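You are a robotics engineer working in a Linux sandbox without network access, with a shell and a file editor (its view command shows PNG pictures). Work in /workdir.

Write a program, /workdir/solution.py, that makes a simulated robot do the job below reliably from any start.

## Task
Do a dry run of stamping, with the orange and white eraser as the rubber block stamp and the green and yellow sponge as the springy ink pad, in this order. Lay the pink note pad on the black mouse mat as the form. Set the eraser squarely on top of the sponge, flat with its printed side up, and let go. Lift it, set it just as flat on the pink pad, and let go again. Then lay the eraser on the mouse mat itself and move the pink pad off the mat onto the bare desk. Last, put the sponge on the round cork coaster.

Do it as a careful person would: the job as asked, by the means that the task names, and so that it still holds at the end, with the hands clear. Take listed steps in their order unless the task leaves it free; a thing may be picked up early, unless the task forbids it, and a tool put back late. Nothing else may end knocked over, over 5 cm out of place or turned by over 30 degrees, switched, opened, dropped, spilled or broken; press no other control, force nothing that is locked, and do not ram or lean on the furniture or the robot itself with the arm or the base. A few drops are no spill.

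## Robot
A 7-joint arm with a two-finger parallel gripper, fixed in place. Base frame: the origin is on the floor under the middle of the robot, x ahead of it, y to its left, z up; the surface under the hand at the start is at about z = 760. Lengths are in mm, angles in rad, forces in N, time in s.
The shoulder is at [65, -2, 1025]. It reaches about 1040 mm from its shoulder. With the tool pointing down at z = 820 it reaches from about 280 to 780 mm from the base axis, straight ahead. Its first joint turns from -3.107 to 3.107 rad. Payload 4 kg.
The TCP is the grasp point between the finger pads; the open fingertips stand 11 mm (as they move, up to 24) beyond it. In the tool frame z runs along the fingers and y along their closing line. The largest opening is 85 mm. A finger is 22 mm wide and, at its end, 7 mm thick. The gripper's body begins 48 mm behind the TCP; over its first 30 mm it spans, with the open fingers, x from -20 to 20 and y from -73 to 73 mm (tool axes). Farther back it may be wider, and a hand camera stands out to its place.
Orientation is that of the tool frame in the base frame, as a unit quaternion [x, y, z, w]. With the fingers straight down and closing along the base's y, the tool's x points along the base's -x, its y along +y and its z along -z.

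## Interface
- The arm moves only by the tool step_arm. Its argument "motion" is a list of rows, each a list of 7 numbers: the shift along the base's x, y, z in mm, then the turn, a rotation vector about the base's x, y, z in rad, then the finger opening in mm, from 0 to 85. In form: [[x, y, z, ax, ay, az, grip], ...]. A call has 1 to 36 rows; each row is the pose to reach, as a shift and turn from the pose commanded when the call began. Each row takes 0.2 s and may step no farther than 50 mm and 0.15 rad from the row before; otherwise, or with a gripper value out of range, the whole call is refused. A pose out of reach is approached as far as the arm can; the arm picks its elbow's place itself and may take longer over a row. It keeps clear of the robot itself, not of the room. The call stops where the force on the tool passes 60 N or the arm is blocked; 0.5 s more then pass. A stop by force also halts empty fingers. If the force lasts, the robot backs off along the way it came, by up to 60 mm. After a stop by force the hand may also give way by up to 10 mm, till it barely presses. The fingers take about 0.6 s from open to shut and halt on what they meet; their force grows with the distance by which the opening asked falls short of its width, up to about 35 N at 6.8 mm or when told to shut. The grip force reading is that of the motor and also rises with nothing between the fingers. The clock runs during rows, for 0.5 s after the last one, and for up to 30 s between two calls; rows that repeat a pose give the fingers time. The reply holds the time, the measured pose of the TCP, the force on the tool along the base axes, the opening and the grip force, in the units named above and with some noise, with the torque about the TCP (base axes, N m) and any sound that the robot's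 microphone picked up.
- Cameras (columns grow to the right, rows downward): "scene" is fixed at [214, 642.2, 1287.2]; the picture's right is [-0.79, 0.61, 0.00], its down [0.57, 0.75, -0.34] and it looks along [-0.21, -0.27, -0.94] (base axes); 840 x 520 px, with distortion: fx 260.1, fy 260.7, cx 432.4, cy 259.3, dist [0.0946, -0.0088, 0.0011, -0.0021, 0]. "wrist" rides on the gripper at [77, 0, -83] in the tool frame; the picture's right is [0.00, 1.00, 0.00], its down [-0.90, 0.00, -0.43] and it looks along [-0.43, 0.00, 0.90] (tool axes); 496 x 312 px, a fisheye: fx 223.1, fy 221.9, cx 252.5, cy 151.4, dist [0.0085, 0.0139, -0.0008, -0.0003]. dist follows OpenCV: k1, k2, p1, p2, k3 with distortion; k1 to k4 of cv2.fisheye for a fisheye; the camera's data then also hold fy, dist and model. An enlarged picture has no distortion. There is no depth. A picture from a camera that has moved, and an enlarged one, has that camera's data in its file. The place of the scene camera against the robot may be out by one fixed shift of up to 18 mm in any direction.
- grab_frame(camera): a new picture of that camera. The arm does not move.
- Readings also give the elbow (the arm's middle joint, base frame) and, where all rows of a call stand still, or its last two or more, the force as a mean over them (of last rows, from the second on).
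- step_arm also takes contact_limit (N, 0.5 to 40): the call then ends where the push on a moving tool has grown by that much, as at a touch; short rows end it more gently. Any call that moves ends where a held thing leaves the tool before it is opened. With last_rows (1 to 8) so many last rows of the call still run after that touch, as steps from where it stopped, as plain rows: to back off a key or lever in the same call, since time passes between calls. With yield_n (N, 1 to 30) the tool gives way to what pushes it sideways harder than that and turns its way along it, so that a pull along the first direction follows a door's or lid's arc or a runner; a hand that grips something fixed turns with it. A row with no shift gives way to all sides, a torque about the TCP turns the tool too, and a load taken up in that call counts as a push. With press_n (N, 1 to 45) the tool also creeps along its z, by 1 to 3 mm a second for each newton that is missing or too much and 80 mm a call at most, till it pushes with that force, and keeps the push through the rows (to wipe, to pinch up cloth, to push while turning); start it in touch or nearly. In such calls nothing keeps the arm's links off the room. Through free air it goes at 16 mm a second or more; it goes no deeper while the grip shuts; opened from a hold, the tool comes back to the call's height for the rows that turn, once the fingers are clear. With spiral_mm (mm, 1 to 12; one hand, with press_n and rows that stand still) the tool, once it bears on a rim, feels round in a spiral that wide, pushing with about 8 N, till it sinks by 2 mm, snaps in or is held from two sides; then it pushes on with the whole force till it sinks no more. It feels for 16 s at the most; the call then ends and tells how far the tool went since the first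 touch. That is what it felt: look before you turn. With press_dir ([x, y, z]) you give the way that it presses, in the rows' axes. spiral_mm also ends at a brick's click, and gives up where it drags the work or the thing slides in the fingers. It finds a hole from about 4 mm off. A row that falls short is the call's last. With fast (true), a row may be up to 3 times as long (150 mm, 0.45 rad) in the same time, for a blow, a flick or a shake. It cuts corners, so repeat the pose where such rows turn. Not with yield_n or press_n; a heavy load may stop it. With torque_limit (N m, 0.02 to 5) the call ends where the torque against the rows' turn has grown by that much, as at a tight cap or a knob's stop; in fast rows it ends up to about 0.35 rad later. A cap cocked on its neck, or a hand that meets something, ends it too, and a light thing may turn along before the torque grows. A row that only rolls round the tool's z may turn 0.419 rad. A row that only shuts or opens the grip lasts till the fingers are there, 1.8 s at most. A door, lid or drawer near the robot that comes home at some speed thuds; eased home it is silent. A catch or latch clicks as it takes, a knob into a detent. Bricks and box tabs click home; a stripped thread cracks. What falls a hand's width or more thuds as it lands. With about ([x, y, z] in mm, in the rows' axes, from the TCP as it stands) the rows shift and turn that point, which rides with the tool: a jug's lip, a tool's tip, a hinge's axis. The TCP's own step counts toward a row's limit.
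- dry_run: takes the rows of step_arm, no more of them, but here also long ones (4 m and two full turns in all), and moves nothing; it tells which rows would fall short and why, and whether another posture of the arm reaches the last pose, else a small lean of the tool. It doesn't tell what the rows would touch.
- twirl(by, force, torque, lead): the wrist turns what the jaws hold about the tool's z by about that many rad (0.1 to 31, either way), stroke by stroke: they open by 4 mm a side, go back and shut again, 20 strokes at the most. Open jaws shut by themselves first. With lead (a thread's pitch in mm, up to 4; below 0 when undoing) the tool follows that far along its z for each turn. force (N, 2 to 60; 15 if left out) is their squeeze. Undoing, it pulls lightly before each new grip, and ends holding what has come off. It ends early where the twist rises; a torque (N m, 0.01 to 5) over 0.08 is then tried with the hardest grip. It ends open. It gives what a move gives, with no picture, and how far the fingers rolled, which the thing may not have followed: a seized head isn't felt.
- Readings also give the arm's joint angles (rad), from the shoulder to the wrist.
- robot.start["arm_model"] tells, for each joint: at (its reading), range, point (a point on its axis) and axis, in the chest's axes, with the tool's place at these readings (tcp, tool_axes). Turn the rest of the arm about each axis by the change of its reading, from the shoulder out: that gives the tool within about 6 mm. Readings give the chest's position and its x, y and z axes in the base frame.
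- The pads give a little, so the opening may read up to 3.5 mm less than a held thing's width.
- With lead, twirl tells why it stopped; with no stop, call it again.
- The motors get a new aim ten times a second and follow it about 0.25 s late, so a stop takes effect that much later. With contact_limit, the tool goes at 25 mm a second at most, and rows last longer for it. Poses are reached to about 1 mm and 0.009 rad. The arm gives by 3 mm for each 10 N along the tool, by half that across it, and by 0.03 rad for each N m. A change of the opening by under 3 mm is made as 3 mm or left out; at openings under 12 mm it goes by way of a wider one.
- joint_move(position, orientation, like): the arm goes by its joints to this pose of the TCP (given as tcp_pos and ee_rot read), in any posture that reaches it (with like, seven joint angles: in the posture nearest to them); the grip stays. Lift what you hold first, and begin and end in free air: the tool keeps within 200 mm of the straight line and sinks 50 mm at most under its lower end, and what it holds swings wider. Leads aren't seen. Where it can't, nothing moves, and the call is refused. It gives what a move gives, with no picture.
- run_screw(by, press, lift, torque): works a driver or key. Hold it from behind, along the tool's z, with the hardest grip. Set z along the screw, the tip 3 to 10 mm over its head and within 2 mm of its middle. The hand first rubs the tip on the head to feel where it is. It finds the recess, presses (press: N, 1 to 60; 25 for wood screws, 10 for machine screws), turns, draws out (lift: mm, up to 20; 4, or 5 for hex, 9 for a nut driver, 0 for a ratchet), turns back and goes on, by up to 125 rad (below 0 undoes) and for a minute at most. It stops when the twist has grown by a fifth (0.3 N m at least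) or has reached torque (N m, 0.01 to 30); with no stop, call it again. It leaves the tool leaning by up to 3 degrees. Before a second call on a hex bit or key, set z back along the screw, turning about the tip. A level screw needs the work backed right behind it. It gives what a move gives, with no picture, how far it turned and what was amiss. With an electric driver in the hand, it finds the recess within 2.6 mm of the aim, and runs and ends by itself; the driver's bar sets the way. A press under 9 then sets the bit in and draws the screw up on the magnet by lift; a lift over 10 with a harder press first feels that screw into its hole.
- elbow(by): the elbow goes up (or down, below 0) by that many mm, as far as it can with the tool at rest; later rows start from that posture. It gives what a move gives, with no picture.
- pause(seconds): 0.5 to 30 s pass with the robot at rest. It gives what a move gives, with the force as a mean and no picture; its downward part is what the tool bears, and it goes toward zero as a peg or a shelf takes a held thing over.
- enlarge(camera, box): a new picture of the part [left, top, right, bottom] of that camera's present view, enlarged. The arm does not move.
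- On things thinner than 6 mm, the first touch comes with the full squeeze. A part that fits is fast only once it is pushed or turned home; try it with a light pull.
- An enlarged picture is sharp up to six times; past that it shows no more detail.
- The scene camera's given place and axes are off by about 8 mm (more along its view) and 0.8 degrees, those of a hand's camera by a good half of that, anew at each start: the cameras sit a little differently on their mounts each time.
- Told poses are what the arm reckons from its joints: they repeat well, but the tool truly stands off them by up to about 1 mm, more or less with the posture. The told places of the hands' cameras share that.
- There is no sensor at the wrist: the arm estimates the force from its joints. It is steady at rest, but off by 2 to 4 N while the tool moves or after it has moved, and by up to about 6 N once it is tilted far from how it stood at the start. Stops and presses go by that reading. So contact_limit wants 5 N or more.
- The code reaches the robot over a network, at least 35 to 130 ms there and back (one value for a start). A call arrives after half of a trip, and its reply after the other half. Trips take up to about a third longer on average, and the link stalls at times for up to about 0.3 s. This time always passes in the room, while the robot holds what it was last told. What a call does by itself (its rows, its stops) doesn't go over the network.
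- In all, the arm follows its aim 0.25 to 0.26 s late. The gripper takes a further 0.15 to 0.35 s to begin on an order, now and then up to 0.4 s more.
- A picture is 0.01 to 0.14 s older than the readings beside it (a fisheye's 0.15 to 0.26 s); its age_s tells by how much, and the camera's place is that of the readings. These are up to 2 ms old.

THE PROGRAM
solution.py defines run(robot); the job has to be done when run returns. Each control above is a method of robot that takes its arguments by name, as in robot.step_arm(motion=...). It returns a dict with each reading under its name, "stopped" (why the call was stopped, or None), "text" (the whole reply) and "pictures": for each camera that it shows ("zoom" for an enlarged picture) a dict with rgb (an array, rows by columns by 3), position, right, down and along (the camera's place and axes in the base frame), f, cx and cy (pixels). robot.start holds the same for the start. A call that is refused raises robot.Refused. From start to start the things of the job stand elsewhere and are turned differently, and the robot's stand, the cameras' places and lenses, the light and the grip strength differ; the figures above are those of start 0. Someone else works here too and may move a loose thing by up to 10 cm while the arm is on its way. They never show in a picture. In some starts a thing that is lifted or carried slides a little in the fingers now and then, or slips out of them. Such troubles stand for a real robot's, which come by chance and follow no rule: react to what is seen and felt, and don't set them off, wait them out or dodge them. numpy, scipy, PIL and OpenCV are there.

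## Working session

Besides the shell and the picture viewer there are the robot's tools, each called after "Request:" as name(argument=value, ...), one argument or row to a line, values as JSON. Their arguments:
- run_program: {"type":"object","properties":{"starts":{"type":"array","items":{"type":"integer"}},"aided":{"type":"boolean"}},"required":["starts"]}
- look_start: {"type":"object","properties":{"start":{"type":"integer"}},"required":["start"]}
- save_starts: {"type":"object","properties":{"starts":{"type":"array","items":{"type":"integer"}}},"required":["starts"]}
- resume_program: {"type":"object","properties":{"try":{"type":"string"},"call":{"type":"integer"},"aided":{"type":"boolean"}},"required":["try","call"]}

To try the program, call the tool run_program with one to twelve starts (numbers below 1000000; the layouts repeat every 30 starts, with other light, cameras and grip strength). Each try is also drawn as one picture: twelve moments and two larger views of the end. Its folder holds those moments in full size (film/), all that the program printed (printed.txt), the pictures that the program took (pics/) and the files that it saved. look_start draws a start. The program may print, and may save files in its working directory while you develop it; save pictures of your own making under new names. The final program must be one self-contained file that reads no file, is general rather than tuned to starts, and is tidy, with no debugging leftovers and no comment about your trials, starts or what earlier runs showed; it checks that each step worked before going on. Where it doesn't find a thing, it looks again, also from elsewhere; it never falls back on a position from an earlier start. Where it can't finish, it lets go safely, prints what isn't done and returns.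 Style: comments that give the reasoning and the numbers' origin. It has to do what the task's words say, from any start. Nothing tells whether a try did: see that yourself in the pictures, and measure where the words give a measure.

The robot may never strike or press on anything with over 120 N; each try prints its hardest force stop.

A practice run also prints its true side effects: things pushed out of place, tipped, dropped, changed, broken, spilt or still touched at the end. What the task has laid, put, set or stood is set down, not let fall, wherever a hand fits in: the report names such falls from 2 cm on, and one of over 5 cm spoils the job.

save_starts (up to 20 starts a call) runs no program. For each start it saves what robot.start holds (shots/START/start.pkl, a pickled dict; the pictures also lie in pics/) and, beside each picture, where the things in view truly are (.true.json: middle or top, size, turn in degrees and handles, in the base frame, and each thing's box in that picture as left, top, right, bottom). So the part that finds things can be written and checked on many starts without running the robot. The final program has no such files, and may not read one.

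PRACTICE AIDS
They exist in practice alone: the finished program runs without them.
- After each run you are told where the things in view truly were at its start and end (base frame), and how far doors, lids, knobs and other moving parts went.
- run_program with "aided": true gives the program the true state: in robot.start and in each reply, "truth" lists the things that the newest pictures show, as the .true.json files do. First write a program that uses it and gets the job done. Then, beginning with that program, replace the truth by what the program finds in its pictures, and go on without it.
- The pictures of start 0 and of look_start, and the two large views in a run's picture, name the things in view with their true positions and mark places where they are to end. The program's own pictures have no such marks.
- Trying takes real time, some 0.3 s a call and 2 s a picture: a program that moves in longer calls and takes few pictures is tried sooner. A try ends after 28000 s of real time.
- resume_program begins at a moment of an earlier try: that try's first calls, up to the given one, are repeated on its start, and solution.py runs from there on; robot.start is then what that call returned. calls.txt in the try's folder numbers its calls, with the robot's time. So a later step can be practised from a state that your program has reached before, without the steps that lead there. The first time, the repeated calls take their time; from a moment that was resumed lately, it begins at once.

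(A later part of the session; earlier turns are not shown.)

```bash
        """The nearest spot on the mat or the bare desk with room for a thing and the fingers."""
        free = (np.abs(self.heights(without=(thing,)) - support.height) < 1) & (self.depth > -3)
        # The hand needs more room than the fingers beside the computer and under the monitor.
        free &= (self.beyond_mat() < -30) & (self.depth < 300)
        if support is DESK:
            free &= ~self.cover(MAT, 15)
        room = ndimage.distance_transform_edt(free) * self.CELL
        footprint = (100, 76) if thing is PAD else (62, 50)     # with the open fingers
        room = ndimage.minimum_filter(room, (np.array(footprint) // self.CELL).astype(int) | 1)
        if room.max() == 0:
            raise Mishap(f"there is no room on the {support.name}")
        score = np.minimum(room, 15) - 0.01 * np.linalg.norm(self.points - self.poses[thing].pos, axis=-1)
        score[room == 0] = -np.inf
        return Pose(self.points[np.unravel_index(score.argmax(), score.shape)], self.frame.axes)

    def rests_on(self, thing, support):
        """Whether a thing was last seen where the task wants it."""
        pose = self.poses[thing]
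        if support is DESK:
            return pose.pos[2] < self.level + 1 and not (self.cover(thing, 3) & self.cover(MAT)).any()
        base = self.poses[support]
        if abs(pose.pos[2] - base.pos[2] - support.height) > 4:
            return False
        if support is MAT:
            return not (self.cover(thing) & ~self.cover(MAT)).any()
        # "Squarely": in the middle, and lengthwise along the sponge.
        askew = support is SPONGE and abs(wrap(pose.yaw - base.yaw, np.pi)) > 0.15
        return pose.distance(base) < 10 and not askew

    def route(self, thing, outline, start, goal, turn):
        """Points 10 mm apart along the way on which a thing would come to least harm if it slipped out.

        That way keeps over level, low ground, off the front edge and away from the monitor at the back.
        """
        heights, depth, points = (a[::2, ::2] for a in (np.minimum(self.heights(without=(thing,)), 60), self.depth, self.points))
        cell = 2 * self.CELL
        swept = np.vstack([outline @ spin(start.yaw - self.frame.yaw + t).T for t in np.linspace(0, turn, 9)])
        kernel = np.zeros((41, 41), np.uint8)
        cv2.fillConvexPoly(kernel, cv2.convexHull(np.rint(swept[:, 1::-1] / cell + 20).astype(np.int32)), 1)
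        top = cv2.dilate(heights, cv2.dilate(kernel, disc(3)))
        bottom = cv2.erode(heights, disc(thing.size[0] / 2 / cell))
        cost = (1 + (top - bottom) / 3 + top / 20 + np.maximum(depth - 180, 0) / 10
                + np.maximum(50 - depth, 0) ** 2 / 150).ravel()
        index = np.arange(cost.size).reshape(heights.shape)
        pairs = [(index[1:], index[:-1], 1), (index[:, 1:], index[:, :-1], 1),
                 (index[1:, 1:], index[:-1, :-1], 2 ** 0.5), (index[1:, :-1], index[:-1, 1:], 2 ** 0.5)]
        graph = sum(sparse.csr_matrix((length * (cost[a] + cost[b]).ravel(), (a.ravel(), b.ravel())), (cost.size,) * 2)
                    for a, b, length in pairs)
        first, last = (index[tuple(i // 2 for i in self.cells(pose.pos))] for pose in (start, goal))
        toward_goal = sparse.csgraph.dijkstra(graph, directed=False, indices=last, return_predecessors=True)[1]
        nodes = [first]
        while nodes[-1] != last:
            nodes.append(toward_goal[nodes[-1]])
        path = ndimage.gaussian_filter1d(points.reshape(-1, 3)[nodes], 2, axis=0, mode="nearest")
        path = np.vstack([start.pos, path[2:-2], goal.pos])[:, :2]
        run = np.r_[0, np.cumsum(np.linalg.norm(np.diff(path, axis=0), axis=1))]
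        marks = np.linspace(0, run[-1], int(run[-1] / 10) + 2)
        return np.column_stack([np.interp(marks, run, axis) for axis in path.T] + [np.full(len(marks), self.level)])


# -------------------------------------------------------------------------------------- the arm

# From the robot's description.
SHOULDER = np.array([60.0, 0.0, 1025.0])
WRIST = 309.0                               # from the wrist's middle to the TCP
REACH = 720.0                               # from the shoulder to the wrist; 735 with a straight elbow
CAMERA = np.array([77.0, 0.0, -83.0])       # in the tool frame
LOOK_DOWN = 0.445                           # the lean at which the camera looks straight down
WIDEST = 85.0
DESK_LEVEL = 760.0                          # roughly; it is measured before anything is picked up


def azimuth(point):
    return np.arctan2(point[1] - SHOULDER[1], point[0] - SHOULDER[0])


def tool_axes(yaw, lean):
    """The fingers close level; the camera's side faces `yaw`, and the fingers lean toward it."""
    c, s = np.cos(lean), np.sin(lean)
    return spin(yaw) @ np.array([[c, 0, s], [0, -1, 0], [s, 0, -c]])


def facing(tool):
    """How far the camera's side is turned from straight outward: about the last joint's angle."""
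    return wrap(tool.yaw - azimuth(tool.pos))


def stretch(tool):
    return np.linalg.norm(tool.apply(-WRIST * UP) - SHOULDER)


def fingertip(opening):
    """How far the fingertips stand beyond the TCP: they swing on links of 57 mm, 24 beyond at most."""
    return 24 - 57.15 + np.sqrt(57.15 ** 2 - (opening / 2 - 5.5) ** 2)


def hand_outline(opening):
    """Points on the hand, in the tool frame."""
    tip, y = fingertip(opening), opening / 2
    parts = [grid([-11, 0, 11], [y, y + 7], [tip, tip - 18]),           # finger
             grid([-14, 0, 14], [y, y + 14, y + 27], [tip - 37]),       # knuckle
             grid([-20, 20], [0, 35, 73], [-48]),                       # body
             grid([-45, 95], [0, 45], [-83]),                           # camera
             grid([-45, 45], [0, 45], [-200, -WRIST])]                  # wrist
    half = np.vstack([part.reshape(-1, 3) for part in parts])
    return np.vstack([half, half * [1, -1, 1]])


class Grip:
    """A way to hold a thing; `tool` is the tool's pose in the thing's frame."""

    def __init__(self, thing, quarters, lean):
        self.thing, self.width = thing, thing.size[1 - quarters % 2]
        self.opening, self.shut = min(self.width + 16, WIDEST), self.width - thing.squeeze
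        # The fingers reach as far down the sides as they can without touching what lies under them.
        # The sponge is high enough to leave more, since it gives and its fingers shut farther.
        tip, spare = fingertip(self.width if thing is not SPONGE else self.shut), 5 if thing is SPONGE else 1.3
        axes = tool_axes(quarters * QUARTER, lean)
        pos = -axes[:, 2] * (tip - thing.height / 2)
        pos[2] = spare + tip * np.cos(lean) + 11 * np.sin(lean)
        self.tool = Pose(pos, axes)
        self.cost = 10 * abs(lean - thing.lean) + (self.width - thing.size[1]) / 8

    def outline(self, opening):
        """Points on the hand and the thing, in the thing's frame."""
        return np.vstack([self.tool.apply(hand_outline(opening)), self.thing.sole])


class Arm:
    """Moves of the tool, given as poses whose closing line is level."""

    def __init__(self, robot):
        self.robot, self.opening = robot, WIDEST
        self.read(robot.start)

    def read(self, reply):
        self.tool = Pose(np.array(reply["tcp_pos"]), Rotation.from_quat(reply["ee_rot"]).as_matrix())
        self.width, self.force = reply["grip_width"], reply["grip_force"]
        self.last_joint = reply["joint angles"][6]

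    def rows(self, poses, speed):
        """Tool poses 0.2 s apart. The yaw goes the way round that keeps the last joint in its range."""
        keys = np.array([[*p.pos, facing(p), np.arctan2(p.axes[2, 0], -p.axes[2, 2])] for p in [self.tool, *poses]])
        keys[0, 3] = self.last_joint + wrap(keys[0, 3] - self.last_joint)
        keys[:, 3] += np.unwrap([azimuth(key) for key in keys])
        steps = np.diff(keys, axis=0)
        time = np.r_[0, np.cumsum(np.maximum(np.linalg.norm(steps[:, :3], axis=1) / (0.2 * speed),
                                             np.linalg.norm(steps[:, 3:], axis=1) / 0.13) + 1e-6)]
        ticks = np.linspace(0, time[-1], int(time[-1]) + 2)[1:]
        rows = np.column_stack([np.interp(ticks, time, column) for column in keys.T])
        return [Pose(row[:3], tool_axes(*row[3:])) for row in rows]

    def move(self, *poses, speed=200.0, feel=False):
        """Go through these poses. With `feel`, stop at a touch, and return whether there was one."""
        rows = self.rows(poses, speed)
        rows.append(rows[-1])       # lets the arm settle before a picture
        for first in range(0, len(rows), 36):
            motion = [[*(row.pos - self.tool.pos).tolist(),
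                       *Rotation.from_matrix(row.axes @ self.tool.axes.T).as_rotvec().tolist(), float(self.opening)]
                      for row in rows[first:first + 36]]
            # 6 N is just clear of the force estimate's drift.
            reply = self.robot.step_arm(motion=motion, **({"contact_limit": 6} if feel else {}))
            self.read(reply)
            if reply["stopped"]:
                if feel:
                    return True
                raise Mishap(reply["stopped"])
        if np.linalg.norm(self.tool.pos - poses[-1].pos) > 8:
            raise Mishap("the arm fell short of its aim")
        return False

    def fingers(self, opening):
        self.opening = opening
        self.read(self.robot.step_arm(motion=[[0, 0, 0, 0, 0, 0, float(opening)]]))

    def holds(self, grip):
        """Empty fingers go all the way and report no force; the sponge leaves them 2 mm short."""
        return self.force > 2 and grip.shut + 0.5 < self.width < grip.width + 3

    def withdraw(self, distance):
        """Back out along the tool's axis, the one way in which the hand sweeps no new room."""
        self.move(self.tool.shifted(-distance * self.tool.axes[:, 2]), speed=120)

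    def look(self, box, mount):
        return View(self.robot.enlarge(camera="wrist", box=box)["pictures"]["zoom"], mount)


def viewpoint(target, height, yaw, lean=LOOK_DOWN):
    """The tool pose from which the camera looks at a point from `height` above it."""
    axes = tool_axes(yaw, lean)
    camera = target + height * (UP - np.tan(lean - LOOK_DOWN) * spin(yaw)[:, 0])
    return Pose(camera - axes @ CAMERA, axes)


# -------------------------------------------------------------------------------------- the job

STEPS = [(PAD, MAT), (ERASER, SPONGE), (ERASER, PAD), (ERASER, MAT), (PAD, DESK), (SPONGE, COASTER)]
ATTEMPTS = 6
TRAVEL = 95.0       # height of the TCP over the desk with an empty hand: the fingers clear the mouse
CLEARANCE = 12.0    # under a carried thing: room for it to slide, yet no fall to speak of
SHORT = 130.0       # from this far off, a carried thing does not yet hide its place


class Job:
    def __init__(self, robot):
        self.arm, self.refused = Arm(robot), robot.Refused
        self.mount, self.desk = np.zeros(6), None
        self.grip = self.source = None      # while something is held: how, and where it came from

    # ---- looking

    def look(self, box=CLOSE):
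        """Take a picture and enter it in the map; returns it with the things that it shows."""
        view = self.arm.look(box, self.mount)
        if not self.grip:
            self.desk.see_wood(view)
        return view, self.desk.see_things(view, self.grip and self.grip.thing)

    def travel(self, tool):
        """Go to a pose with an empty hand, first rising clear of all that lies on the desk."""
        low = self.desk.level + TRAVEL - self.arm.tool.pos[2]
        if low > 5:
            self.arm.withdraw(low / -self.arm.tool.axes[2, 2])
        self.arm.move(tool)

    def station(self, x, depth=45.0):
        """Look straight down from over the front of the desk; the fingers then hide only the floor."""
        frame = self.desk.frame
        self.travel(viewpoint(frame.apply(np.array([x, depth, 0])), 300, frame.yaw + QUARTER))

    def look_over(self, pose):
        """Look at a place from 230 above, standing off as far as the reach and the monitor ask."""
        for lean in np.arange(LOOK_DOWN, 1.3, 0.1):
            tool = viewpoint(pose.pos, 230, azimuth(pose.pos), lean)
            if stretch(tool) < REACH - 20 and self.desk.frame.local(tool.pos)[1] < 230:
                break
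        self.travel(tool)
        return self.look()

    def find(self, thing):
        """Look for a thing where it was last seen, then from stations along the desk."""
        def shown(view, seen):
            return self.desk.see_coaster(view) if thing is COASTER else thing in seen

        if thing in self.desk.poses and shown(*self.look_over(self.desk.poses[thing])):
            return
        self.desk.poses.pop(thing, None)
        mat = self.desk.frame.local(self.desk.poses[MAT].pos)[0]
        # Never past the middle of the mat, where the computer stands; each picture spans 600.
        offsets = (560, 280, 0) if thing is COASTER else (280, 560, 0)
        for depth, offset in grid([45, 140], offsets).reshape(-1, 2):
            self.station(mat - np.sign(mat) * offset, depth)
            if shown(*self.look(AHEAD)) and shown(*self.look_over(self.desk.poses[thing])):
                return
        self.desk.poses.pop(thing, None)
        raise Mishap(f"the {thing.name} is not to be found")

    def sight_pad(self):
        """Find the note pad before anything is known, from close by the robot, where the air is free."""
        start = self.arm.tool
        for turn in (0, 0.7, -0.7, 1.4, -1.4):
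            heading = azimuth(start.pos) + turn
            pos = np.r_[SHOULDER[:2], DESK_LEVEL + 260] + 340 * spin(heading)[:, 0]
            if turn == 0:
                self.arm.move(Pose(pos, start.axes))        # draw in before the camera swings round
            self.arm.move(Pose(pos, tool_axes(heading, LOOK_DOWN)))
            view = self.arm.look(WIDE, self.mount)
            sighting = best_sighting(view, PAD, guesses(view, PAD, DESK_LEVEL), height_doubt=8)
            if sighting:
                return sighting.pose
        raise Mishap("the note pad is not to be found")

    def calibrate(self):
        """Measure the camera's mount and the desk's height on the note pad; returns the pad's pose.

        Turning the hand half round shows the mount's shift, and a change of height its tilt.
        """
        pad, views, sightings = self.sight_pad(), [], []
        heading = azimuth(pad.pos)

        def add_view(height, turn, lean):
            self.arm.move(viewpoint(pad.pos, height, heading + turn, lean))
            view = self.arm.look(CLOSE, self.mount)
            sighting = best_sighting(view, PAD, guesses(view, PAD, DESK_LEVEL), height_doubt=8)
            if not sighting:
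                raise Mishap("the note pad is out of sight")
            views.append(view)
            sightings.append(sighting)
            return sighting.pose

        pad = add_view(280, -QUARTER, LOOK_DOWN)
        add_view(200, QUARTER, LOOK_DOWN)
        add_view(200, 0, LOOK_DOWN)
        pad = solve_mount(views, sightings)[1]
        # The pictures give the height to about 4 mm; a light touch on the pad gives it to 1 mm.
        self.arm.opening = 20.0
        tip = PAD.height + fingertip(self.arm.opening)
        self.arm.move(Pose(pad.pos + (tip + 20) * UP, tool_axes(heading, 0)))
        touched = self.arm.move(self.arm.tool.shifted(-32 * UP), speed=10, feel=True)
        level = self.arm.tool.pos[2] - tip
        self.arm.withdraw(60)
        self.arm.opening = WIDEST
        add_view(200, 0, 0)
        mount, pad, error = solve_mount(views, sightings, level)
        if not touched or error > 1.0:      # 0.3 is usual
            raise Mishap("the note pad did not lie still while the camera was calibrated")
        self.mount = mount
        return Pose(np.r_[pad.pos[:2], level], pad.axes)

    def survey(self):
        """Calibrate, then find the desk's edge and the mat from over the pad."""
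        pad = self.calibrate()
        self.arm.move(viewpoint(pad.pos, 320, azimuth(pad.pos)))
        view = self.arm.look(WIDE, self.mount)
        self.desk = Desk(front_edge(view, pad))
        self.desk.note(PAD, pad)
        self.station(0)
        view = self.arm.look(WIDE, self.mount)
        mat = self.desk.find_mat(view)
        if mat is None:
            raise Mishap("the mouse mat is not to be found")
        self.desk.poses[MAT] = mat
        self.look(AHEAD)

    def survey_mat(self):
        """Map afresh what lies on the mat, from its front and its back."""
        desk = self.desk
        x, depth, _ = desk.frame.local(desk.poses[MAT].pos)
        self.station(x)
        view = self.arm.look(AHEAD, self.mount)
        sighting = best_sighting(view, MAT, [desk.poses[MAT]], height_doubt=0.1)
        if not sighting:
            raise Mishap("the mouse mat is not where it seemed to be")
        desk.poses[MAT] = sighting.pose
        desk.bare_mat[:] = False
        desk.see_wood(view)
        desk.see_things(view)
        desk.see_mat(view)
        self.station(x - np.sign(x) * 30, depth + 20)
        desk.see_mat(self.look(AHEAD)[0])

    # ---- planning

    def plan(self, thing, support, grips):
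        """The grip and the place that leave the hand most room, at the place and, if not yet held, at the thing."""
        desk = self.desk
        heights = desk.heights(without=(thing,))
        swollen = [(cv2.dilate(heights, disc(2 * margin / desk.CELL)), weight)
                   for margin, weight in ((2, 0.3), (6, 0.05), (12, 0.01))]

        def strain(grip, pose):
            tool, points = pose.then(grip.tool), pose.apply(grip.outline(grip.opening))
            if stretch(tool) > REACH or abs(facing(tool)) > 2.3:
                return np.inf
            cells, rise = desk.cells(points), points[:, 2] - desk.level
            crowding = sum(weight * np.maximum(map_[cells] - rise - 4, 0).sum() for map_, weight in swollen)
            return crowding + abs(facing(tool)) + max(stretch(tool) - 680, 0) / 10

        source, places = desk.poses[thing], desk.places(thing, support)
        options = [(grip.cost + (0 if self.grip else strain(grip, source)), grip) for grip in grips]
        options = [(cost + strain(grip, place) + abs(wrap(place.yaw - source.yaw)), grip, place)
                   for cost, grip in options if cost < np.inf for place in places]
        cost, grip, place = min(options, key=lambda option: option[0], default=(np.inf, None, None))
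        if cost > 400:      # only the computer costs that much
            raise Mishap(f"the hand cannot bring the {thing.name} to the {support.name}")
        return grip, place

    # ---- handling

    def held_pose(self):
        pose = self.arm.tool.then(self.grip.tool.inverse())
        return Pose(pose.pos, spin(pose.yaw))

    def check_grip(self):
        if not self.arm.holds(self.grip):
            raise Mishap(f"the {self.grip.thing.name} is not in the fingers")

    def pick(self, grip):
        arm, thing = self.arm, grip.thing
        arm.opening = grip.opening
        above = (thing.height + CLEARANCE) * UP
        tool = self.desk.poses[thing].then(grip.tool)
        self.travel(tool.shifted(-(self.desk.level + TRAVEL + 15 - tool.pos[2]) / -tool.axes[2, 2] * tool.axes[:, 2]))
        # The last look is from just above the thing, since it may be moved at any time.
        for _ in range(3):
            expected = self.desk.poses[thing]
            tool = expected.then(grip.tool)
            if arm.move(tool.shifted(above), speed=25, feel=True):
                raise Mishap(f"something is in the way above the {thing.name}")
            if thing not in self.look()[1]:
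                raise Mishap(f"the {thing.name} is no longer there")
            source = self.desk.poses[thing]
            period = {PAD: QUARTER, SPONGE: np.pi, ERASER: 2 * np.pi}[thing]
            turn = wrap(source.yaw - expected.yaw, period)
            self.desk.poses[thing] = source = Pose(source.pos, spin(expected.yaw + turn))
            if source.distance(expected) > 12 or abs(turn) > 0.2 or abs(source.pos[2] - expected.pos[2]) > 4:
                raise Mishap(f"the {thing.name} has been moved")
            break
        tool = source.then(grip.tool)
        arm.move(tool.shifted(above))
        if arm.move(tool, speed=15, feel=True) and arm.tool.pos[2] > tool.pos[2] + 3:
            raise Mishap(f"the fingers met something beside the {thing.name}")
        arm.fingers(grip.shut)
        self.grip, self.source = grip, source
        self.check_grip()
        arm.move(arm.tool.shifted(CLEARANCE * UP), speed=50)
        self.check_grip()

    def carry(self, goal, short=0.0):
        """Carry the held thing just clear of the ground to over `goal`, or to `short` of it."""
        desk, grip, start = self.desk, self.grip, self.held_pose()
        end = goal.then(grip.tool)
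        turn = facing(end) - facing(self.arm.tool) + wrap(azimuth(end.pos) - azimuth(self.arm.tool.pos))
        outline = grip.outline(grip.width)
        path = desk.route(grip.thing, outline[outline[:, 2] < 25], start, goal, turn)
        poses = [Pose(pos, spin(start.yaw + t)) for pos, t in zip(path, np.linspace(0, turn, len(path)))]
        heights = cv2.dilate(np.minimum(desk.heights(without=(grip.thing,)), desk.ON_MAT), disc(8 / desk.CELL))
        needed = [(heights[desk.cells(pose.apply(outline))] - outline[:, 2]).max() for pose in poses]
        rise = ndimage.maximum_filter1d(needed, 3) + CLEARANCE      # a step early, since the arm rounds corners
        poses = [pose.shifted(up * UP).then(grip.tool) for pose, up in zip(poses, rise)
                 if pose.distance(goal) >= short]
        if poses:
            self.arm.move(*poses, speed=100)
        self.check_grip()

    def bring(self, support, place):
        """Carry the held thing to over its place, watching whether that has been moved."""
        desk, grip = self.desk, self.grip
        if support in (MAT, DESK):
            self.carry(place)
            return place
        for short in (SHORT, 0, 0, 0):
            self.carry(place, short)
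            before = desk.poses[support]
            view, seen = self.look()
            if support is COASTER:
                if short:
                    desk.see_coaster(view, self.held_pose())
            elif support not in seen and not short:
                self.carry(place.shifted(-SHORT * spin(self.arm.tool.yaw)[:, 0]))
                if support not in self.look()[1]:
                    break
            desk.poses[grip.thing] = self.held_pose()
            place = self.plan(grip.thing, support, [grip])[1]
            if not short and desk.poses[support].distance(before) < 5:
                self.carry(place)
                return place
        raise Mishap(f"the {support.name} is no longer there")

    def set_down(self, place):
        """Lower the held thing till it touches, let go and back out."""
        arm, grip = self.arm, self.grip
        # The touch is felt late and faintly, so aim below; less so where the sponge would just give.
        soft = grip.thing is SPONGE or place.pos[2] > self.desk.level + SPONGE.height - 5
        tool = place.then(grip.tool)
        arm.move(tool.shifted(-(1.5 if soft else 6) * UP), speed=10, feel=True)
        if arm.tool.pos[2] > tool.pos[2] + CLEARANCE and place is not self.source:
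            raise Mishap(f"something lies where the {grip.thing.name} is to go")
        arm.fingers(grip.opening)
        self.desk.poses[grip.thing], self.grip = place, None
        arm.withdraw(90)

    def free_hand(self):
        """After a mishap: put a thing that is still held back where it came from, and rise."""
        if self.grip and self.arm.holds(self.grip):
            try:
                self.carry(self.source)
                self.set_down(self.source)
            except Mishap:
                if self.arm.holds(self.grip):
                    self.arm.move(self.arm.tool.shifted(-60 * UP), speed=10, feel=True)
        if self.grip:
            self.desk.poses[self.grip.thing] = self.held_pose()
            self.arm.fingers(self.grip.opening)
            self.grip = None
        if self.desk and self.arm.tool.pos[2] < self.desk.level + TRAVEL - 5:
            self.arm.withdraw(80)

    def transfer(self, thing, support, doubtful):
        """Set a thing on a support and see that it lies there; if `doubtful`, first look for both."""
        desk = self.desk
        if support is MAT:
            self.survey_mat()
        for item in (support, thing):
            if item not in (MAT, DESK) and (doubtful or item not in desk.poses):
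                self.find(item)
        grips = [Grip(thing, quarters, lean) for quarters in range(4) for lean in (0, 0.25, 0.445, 0.61, 0.75)]
        grip, place = self.plan(thing, support, [grip for grip in grips if grip.width < WIDEST - 5])
        self.pick(grip)
        self.set_down(self.bring(support, place))
        view, seen = self.look()
        if support is COASTER and thing in seen and desk.see_coaster(view, desk.poses[thing]):
            seen.append(COASTER)
        if thing not in seen or support not in seen + [MAT, DESK] or not desk.rests_on(thing, support):
            raise Mishap(f"the {thing.name} does not lie as it should on the {support.name}")
        if thing is ERASER and not shows_print(view, desk.poses[thing]):
            raise Mishap("the eraser's printed side is not up")

    def persist(self, action):
        """Call action(again) until it goes through without a mishap."""
        for attempt in range(ATTEMPTS):
            try:
                return action(attempt > 0)
            except (Mishap, self.refused) as mishap:
                print(f"Mishap: {mishap}")
                self.free_hand()
        raise Mishap(f"gave up after {ATTEMPTS} attempts")


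def run(robot):
    job, todo = Job(robot), list(STEPS)
    try:
        job.persist(lambda again: job.survey())
        while todo:
            job.persist(lambda again: job.transfer(*todo[0], doubtful=again))
            todo.pop(0)
        print("Done.")
    except (Mishap, robot.Refused) as mishap:
        print(f"Stopped: {mishap}. Not done: " + ", ".join(f"{a.name} onto {b.name}" for a, b in todo))
E
cat > dev/shim.py <<'E'


# ======== development shim (not part of the final program) ========
import pickle as _pickle, builtins as _bi, time as _time, traceback as _tb, sys as _sys
_out = open("out.txt", "w"); _LOG = []; _T = {}; _J = [None]
def print(*a):
    _bi.print(*a); dbg("PRINT", *a)
def dbg(*a): _bi.print(*a, file=_out, flush=True)
def _stack():
    f = _sys._getframe(2); n = []
    while f:
        if f.f_code.co_name in ("sight_pad","calibrate","survey","survey_mat","find","look_over","pick","bring","carry","set_down","transfer","free_hand","review","roll","finish"): n.append(f.f_code.co_name)
        f = f.f_back
    return "/".join(n[::-1][-2:])
_NAMES = {"note pad":"sticky notes","eraser":"eraser","sponge":"sponge","mouse mat":"mouse mat","coaster":"coaster"}
class _Robot:
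    def __init__(s, r): s.r = r; s.start = r.start; s.Refused = r.Refused; s.n = 0; s.last = r.start
    def step_arm(s, **k):
        s.n += 1; r = s.r.step_arm(**k); s.last = r
        dbg(f"  [{s.n}] t={r['clock']:.0f} {_stack()} rows={len(k['motion'])} z={r['tcp_pos'][2]} w={r['grip_width']} f={r['grip_force']} F={r['ft_force']} q6,7={r['joint angles'][5:]}", r["stopped"] or "")
        return r
    def enlarge(s, **k):
        s.n += 1; r = s.r.enlarge(**k); j = _J[0]
        for t in r.get("truth") or []: _T[t["name"]] = t
        _LOG.append(dict(name=_stack(), n=s.n, pic=r["pictures"]["zoom"], truth=r.get("truth"), mount=j.mount, box=k["box"],
                         frame=j.desk and tuple(j.desk.frame), poses=j.desk and {t.name: tuple(p) for t, p in j.desk.poses.items()},
                         held=j.grip and j.grip.thing.name, held_pose=j.grip and tuple(j.held_pose()), read={a: b for a, b in s.last.items() if a not in ("pictures", "truth")}))
        dbg(f"  [{s.n}] PIC {len(_LOG)-1} {_stack()}")
        return r
def _wrapm(cls, name, after):
    f = getattr(cls, name)
    def g(self, *a, **k):
        t = _time.process_time(); r = f(self, *a, **k); after(self, r, _time.process_time() - t, *a); return r
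    setattr(cls, name, g)
def _err(th, p):
    t = _T.get(_NAMES[th.name])
    return "" if not t else f" err={np.round(p.pos + [0,0,th.height/2] - t['centre'],1)} tilt={t.get('tilt')}"
def _uv(d, p): return f"{np.round(d.frame.local(p.pos))} yaw={np.degrees(wrap(p.yaw-d.frame.yaw)):.0f}"
_wrapm(Desk, "see_things", lambda d, r, t, *a: dbg(f"      sees ({t:.1f}s)", "; ".join(f"{th.name} {_uv(d, d.poses[th])}{_err(th, d.poses[th])}" for th in r)))
_wrapm(Desk, "see_coaster", lambda d, r, t, *a: dbg("      coaster", r, r and _uv(d, d.poses[COASTER]) + _err(COASTER, d.poses[COASTER])))
_wrapm(Job, "plan", lambda j, r, t, *a: dbg(f"    plan ({t:.1f}s) {a[0].name}->{a[1].name} width={r[0].width} lean={np.arctan2(r[0].tool.axes[2,0],-r[0].tool.axes[2,2]):.2f} toolyaw={np.degrees(wrap(r[1].then(r[0].tool).yaw-j.desk.frame.yaw)):.0f} place={_uv(j.desk, r[1])} stretch={stretch(r[1].then(r[0].tool)):.0f}"))
_wrapm(Job, "calibrate", lambda j, r, t, *a: dbg("    mount", np.round(j.mount[:3], 1), np.round(np.degrees(j.mount[3:]), 2), "level", r.pos[2].round(1), _err(PAD, r)))
_MAPS = []
_wrapm(Desk, "route", lambda d, r, t, *a: _MAPS.append(dict(n=len(_LOG), name=a[0].name, h=np.minimum(d.heights(without=(a[0],)), 255).astype(np.uint8), path=np.column_stack(d.cells(r)))))
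_init = Job.__init__
def _i(self, robot): _init(self, robot); _J[0] = self
Job.__init__ = _i
_run = run
def run(robot):
    try: _run(_Robot(robot))
    except Exception: dbg(_tb.format_exc()); _bi.print(_tb.format_exc()[-600:])
    finally:
        j = _J[0]
        if j.desk and MAT in j.desk.poses: _MAPS.append(dict(n=len(_LOG), name="end", h=np.minimum(j.desk.heights(), 255).astype(np.uint8), path=np.zeros((0, 2), int)))
        _pickle.dump(_LOG, open("log.pkl", "wb")); _pickle.dump(_MAPS, open("maps.pkl", "wb"))
E
cat > dev/build.py <<'E'
import sys
src=open('/workdir/dev/main.py').read()
if len(sys.argv)<2 or sys.argv[1]!='final': src+=open('/workdir/dev/shim.py').read()+'\n'+'\n'.join(sys.argv[1:])+'\n'
compile(src,'solution.py','exec'); open('/workdir/solution.py','w').write(src)
E
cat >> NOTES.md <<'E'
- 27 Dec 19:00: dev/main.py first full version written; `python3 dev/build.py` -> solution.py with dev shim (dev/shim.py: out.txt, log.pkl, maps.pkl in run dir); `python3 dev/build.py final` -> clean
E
python3 dev/build.py; python3 - <<'E'
import sys,glob,pickle,time; sys.path.insert(0,'/workdir/dev')
from main import *
import main
for d in sorted(glob.glob('/workdir/runs/00[5-6]*')):
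    L=pickle.load(open(d+'/log.pkl','rb'))
    C=[l for l in L if l['name'].startswith('cal')]
    T={t['name']:t for l in L[:5] for t in l['truth']}
    V=[View(l['pic'],np.zeros(6)) for l in C]; t=time.time()
    S=[best_sighting(v,PAD,guesses(v,PAD,760),8) for v in V]
    m,p,e=solve_mount(V,S); m2,p2,e2=solve_mount(V,S,760)
    v=View(L[2]['pic'],m2)
    fr=front_edge(v,p2); D=Desk(fr); mat=D.find_mat(v)
    print(d[-10:],[round(s.fit,2) for s in S],p.pos.round(1),round(e,2),round(e2,2),np.degrees(fr.yaw).round(1),fr.local(np.array(T['plywood desk']['top'])).round(),mat and (mat.pos-T['mouse mat']['centre']).round(),round(time.time()-t,1))
E
```

```text
005_start2 [np.float64(1.0), np.float64(1.0), np.float64(1.0), np.float64(1.0)] [385.7 385.8 760.6] 0.16 0.18 -45.3 [ 98. 298.  -0.] [ 5.  1. -1.] 0.5
006_start1 [np.float64(1.0), np.float64(1.0), np.float64(1.0), np.float64(1.0)] [211.  401.7 758.6] 0.28 0.31 -45.0 [184. 299.   0.] [ 2.  1. -1.] 0.5
06_start19 [np.float64(1.0), np.float64(1.0), np.float64(1.0), np.float64(1.0)] [349.6 349.8 759.5] 0.32 0.33 -44.8 [101. 296.   0.] [ 4.  3. -1.] 0.5
06_start20 [np.float64(1.0), np.float64(1.0), np.float64(1.0), np.float64(1.0)] [351.  349.6 759. ] 0.18 0.22 -44.5 [101. 296.   0.] [ 5.  3. -1.] 0.4
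06_start22 [np.float64(1.0), np.float64(1.0), np.float64(1.0), np.float64(1.0)] [444.6  49.5 761.2] 0.21 0.29 -90.7 [ 96. 300.  -0.] [-0. -7. -1.] 0.4
006_start5 [np.float64(1.0), np.float64(1.0), np.float64(1.0), np.float64(1.0)] [385.4 243.7 758.4] 0.17 0.26 -44.8 [100. 298.   0.] [ 3.  1. -1.] 0.4
006_start9 [np.float64(1.0), np.float64(1.0), np.float64(1.0), np.float64(1.0)] [290.8 319.4 756.4] 0.37 0.6 -45.3 [119. 299.   0.] [ 3. -1. -1.] 0.4
```

Request:
run_program(
  starts=[2,9],
  aided=true,
)

```text
start 2: the program ran to its end; ended at 236 s after 158 calls; force stops 0; side effects: none; picture: runs/007_start2/film.png
truly, at the start (base frame, mm): sticky notes middle [385.0, 386.0, 765.0], turned -45.0 degrees; mouse mat middle [646.0, 304.0, 761.0], turned -46.0 degrees; eraser middle [209.0, 521.0, 766.0], turned -55.0 degrees; sponge middle [735.0, 311.0, 779.0]; plywood desk top [636.0, 495.0, 760.0], turned -45.0 degrees; coaster middle [169.0, 810.0, 763.0], turned -151.0 degrees; computer mouse middle [568.0, 329.0, 783.0], turned -45.0 degrees; right mouse button middle [600.0, 345.0, 789.0], slid to -0.0 (shut 0.0, open 1.0); left mouse button middle [577.0, 364.0, 789.0], slid to -0.0 (shut 0.0, open 1.0); number pad enter key middle [475.0, 401.0, 786.0], slid to -0.0 (shut 0.0, open 4.0); number pad dot key middle [455.0, 408.0, 785.0], slid to -0.0 (shut 0.0, open 4.0); number pad three key middle [468.0, 421.0, 786.0], slid to -0.0 (shut 0.0, open 4.0); number pad zero key middle [435.0, 428.0, 785.0], slid to -0.0 (shut 0.0, open 4.0); number pad plus key middle [502.0, 428.0, 788.0], slid to -0.0 (shut 0.0, open 4.0); number pad two key middle [455.0, 435.0, 786.0], slid to -0.0 (shut 0.0, open 4.0); number pad six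 key middle [482.0, 435.0, 787.0], slid to -0.0 (shut 0.0, open 4.0)
truly, at the end (base frame, mm): sticky notes middle [608.0, 224.0, 768.0], turned -45.0 degrees; mouse mat middle [646.0, 304.0, 761.0], turned -46.0 degrees; eraser middle [728.0, 315.0, 801.0], turned -45.0 degrees; sponge middle [731.0, 315.0, 779.0]; plywood desk top [636.0, 495.0, 760.0], turned -45.0 degrees; coaster middle [169.0, 810.0, 763.0], turned -151.0 degrees; right mouse button middle [601.0, 346.0, 789.0], slid to -0.0 (shut 0.0, open 1.0); scroll wheel middle [589.0, 356.0, 786.0], turned to -0.0 degrees (shut 0.0, open 360.0); left mouse button middle [578.0, 365.0, 789.0], slid to -0.0 (shut 0.0, open 1.0); computer mouse middle [569.0, 330.0, 783.0], turned -44.0 degrees; forward thumb button middle [553.0, 359.0, 784.0], slid to -0.0 (shut 0.0, open 1.0); computer glass door middle [870.0, 260.0, 996.0], turned to 0.0 degrees (shut 0.0, open 48.0); monitor power button middle [741.0, 482.0, 945.0], slid to -0.0 (shut 0.0, open 2.0); clip microphone middle [723.0, 496.0, 769.0], turned -45.0 degrees; number pad minus key middle [522.0, 449.0, 790.0], slid to -0.0 (shut 0.0, open 4.0); lock key middle [539.0, 466.0, 791.0], slid to -0.0 (shut 0.0, open 4.0)
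truly, parts that move: right mouse button slides from 0 (shut) to 1 (open) mm: -0 at the start, -0 to -0 on the way, -0 at the end; left mouse button slides from 0 (shut) to 1 (open) mm: -0 at the start, -0 to -0 on the way, -0 at the end; number pad enter key slides from 0 (shut) to 4 (open) mm: -0 at the start, -0 to -0 on the way, -0 at the end; number pad dot key slides from 0 (shut) to 4 (open) mm: -0 at the start, -0 to -0 on the way, -0 at the end; number pad three key slides from 0 (shut) to 4 (open) mm: -0 at the start, -0 to -0 on the way, -0 at the end; number pad zero key slides from 0 (shut) to 4 (open) mm: -0 at the start, -0 to -0 on the way, -0 at the end; number pad plus key slides from 0 (shut) to 4 (open) mm: -0 at the start, -0 to -0 on the way, -0 at the end; number pad two key slides from 0 (shut) to 4 (open) mm: -0 at the start, -0 to -0 on the way, -0 at the end
Mishap: the eraser's printed side is not up
Mishap: the eraser's printed side is not up
Mishap: the eraser does not lie as it should on the sponge
Mishap: the eraser's printed side is not up
Mishap: the eraser's printed side is not up
Mishap: the eraser's printed side is not up
Stopped: gave up after 6 attempts. Not done: eraser onto sponge, eraser onto note pad, eraser onto mouse mat, note pad onto bare desk, sponge onto coaster

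start 9: the program ran to its end; ended at 334 s after 157 calls; force stops 0; side effects: none; picture: runs/007_start9/film.png
truly, at the start (base frame, mm): sticky notes middle [291.0, 320.0, 765.0], turned -50.0 degrees; mouse mat middle [575.0, 233.0, 761.0], turned -46.0 degrees; eraser middle [207.0, 404.0, 766.0], turned 140.0 degrees; sponge middle [665.0, 241.0, 779.0]; plywood desk top [566.0, 424.0, 760.0], turned -45.0 degrees; coaster middle [60.0, 675.0, 763.0], turned -45.0 degrees; intake fan middle [831.0, -31.0, 865.0], turned to -0.0 degrees (shut 0.0, open 360.0); computer glass door middle [799.0, 190.0, 996.0], turned to 0.0 degrees (shut 0.0, open 48.0); computer mouse middle [498.0, 259.0, 783.0], turned -45.0 degrees; right mouse button middle [529.0, 274.0, 789.0], slid to -0.0 (shut 0.0, open 1.0); scroll wheel middle [518.0, 284.0, 786.0], turned to -0.0 degrees (shut 0.0, open 360.0); left mouse button middle [507.0, 294.0, 789.0], slid to -0.0 (shut 0.0, open 1.0); processor fan middle [921.0, 150.0, 1070.0], turned to 0.0 degrees (shut 0.0, open 360.0); dust filter tray middle [859.0, 125.0, 775.0], slid to 0.0 (shut 0.0, open 190.0); desktop computer middle [897.0, 99.0, 982.0], turned -45.0 degrees; number pad enter key middle [405.0, 330.0, 786.0], slid to -0.0 (shut 0.0, open 4.0)
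truly, at the end (base frame, mm): sticky notes middle [536.0, 157.0, 768.0], turned -44.0 degrees; mouse mat middle [576.0, 233.0, 761.0], turned -46.0 degrees; eraser middle [281.0, 364.0, 766.0], turned 138.0 degrees; sponge middle [665.0, 241.0, 779.0]; plywood desk top [566.0, 424.0, 760.0], turned -45.0 degrees; coaster middle [60.0, 675.0, 763.0], turned -45.0 degrees; menu key middle [277.0, 442.0, 785.0], slid to -0.0 (shut 0.0, open 4.0); second ctrl key middle [294.0, 425.0, 785.0], slid to -0.0 (shut 0.0, open 4.0); fn key middle [260.0, 459.0, 785.0], slid to -0.0 (shut 0.0, open 4.0); left key middle [313.0, 407.0, 785.0], slid to -0.0 (shut 0.0, open 4.0); second shift key middle [297.0, 449.0, 786.0], slid to -0.0 (shut 0.0, open 4.0); second alt key middle [243.0, 475.0, 785.0], slid to -0.0 (shut 0.0, open 4.0); slash key middle [272.0, 474.0, 786.0], slid to -0.0 (shut 0.0, open 4.0); down key middle [327.0, 394.0, 785.0], slid to -0.0 (shut 0.0, open 4.0); dot key middle [258.0, 487.0, 786.0], slid to -0.0 (shut 0.0, open 4.0); enter key middle [314.0, 459.0, 787.0], slid to -0.0 (shut 0.0, open 4.0)
truly, parts that move: intake fan turns from 0 (shut) to 360 (open) degrees: -0 at the start, -0 to -0 on the way, -0 at the end; computer glass door turns from 0 (shut) to 48 (open) degrees: 0 at the start, 0 to 0 on the way, 0 at the end; right mouse button slides from 0 (shut) to 1 (open) mm: -0 at the start, -0 to -0 on the way, -0 at the end; scroll wheel turns from 0 (shut) to 360 (open) degrees: -0 at the start, -0 to -0 on the way, -0 at the end; left mouse button slides from 0 (shut) to 1 (open) mm: -0 at the start, -0 to -0 on the way, -0 at the end; processor fan turns from 0 (shut) to 360 (open) degrees: 0 at the start, 0 to 0 on the way, 0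 at the end; dust filter tray slides from 0 (shut) to 190 (open) mm: 0 at the start, 0 to 0 on the way, 0 at the end; number pad enter key slides from 0 (shut) to 4 (open) mm: -0 at the start, -0 to -0 on the way, -0 at the end
Mishap: the sponge is no longer there
Mishap: the sponge is no longer there
Mishap: the sponge is no longer there
Mishap: the eraser has been moved
Mishap: the sponge is no longer there
Mishap: the sponge is no longer there
Stopped: gave up after 6 attempts. Not done: eraser onto sponge, eraser onto note pad, eraser onto mouse mat, note pad onto bare desk, sponge onto coaster
```

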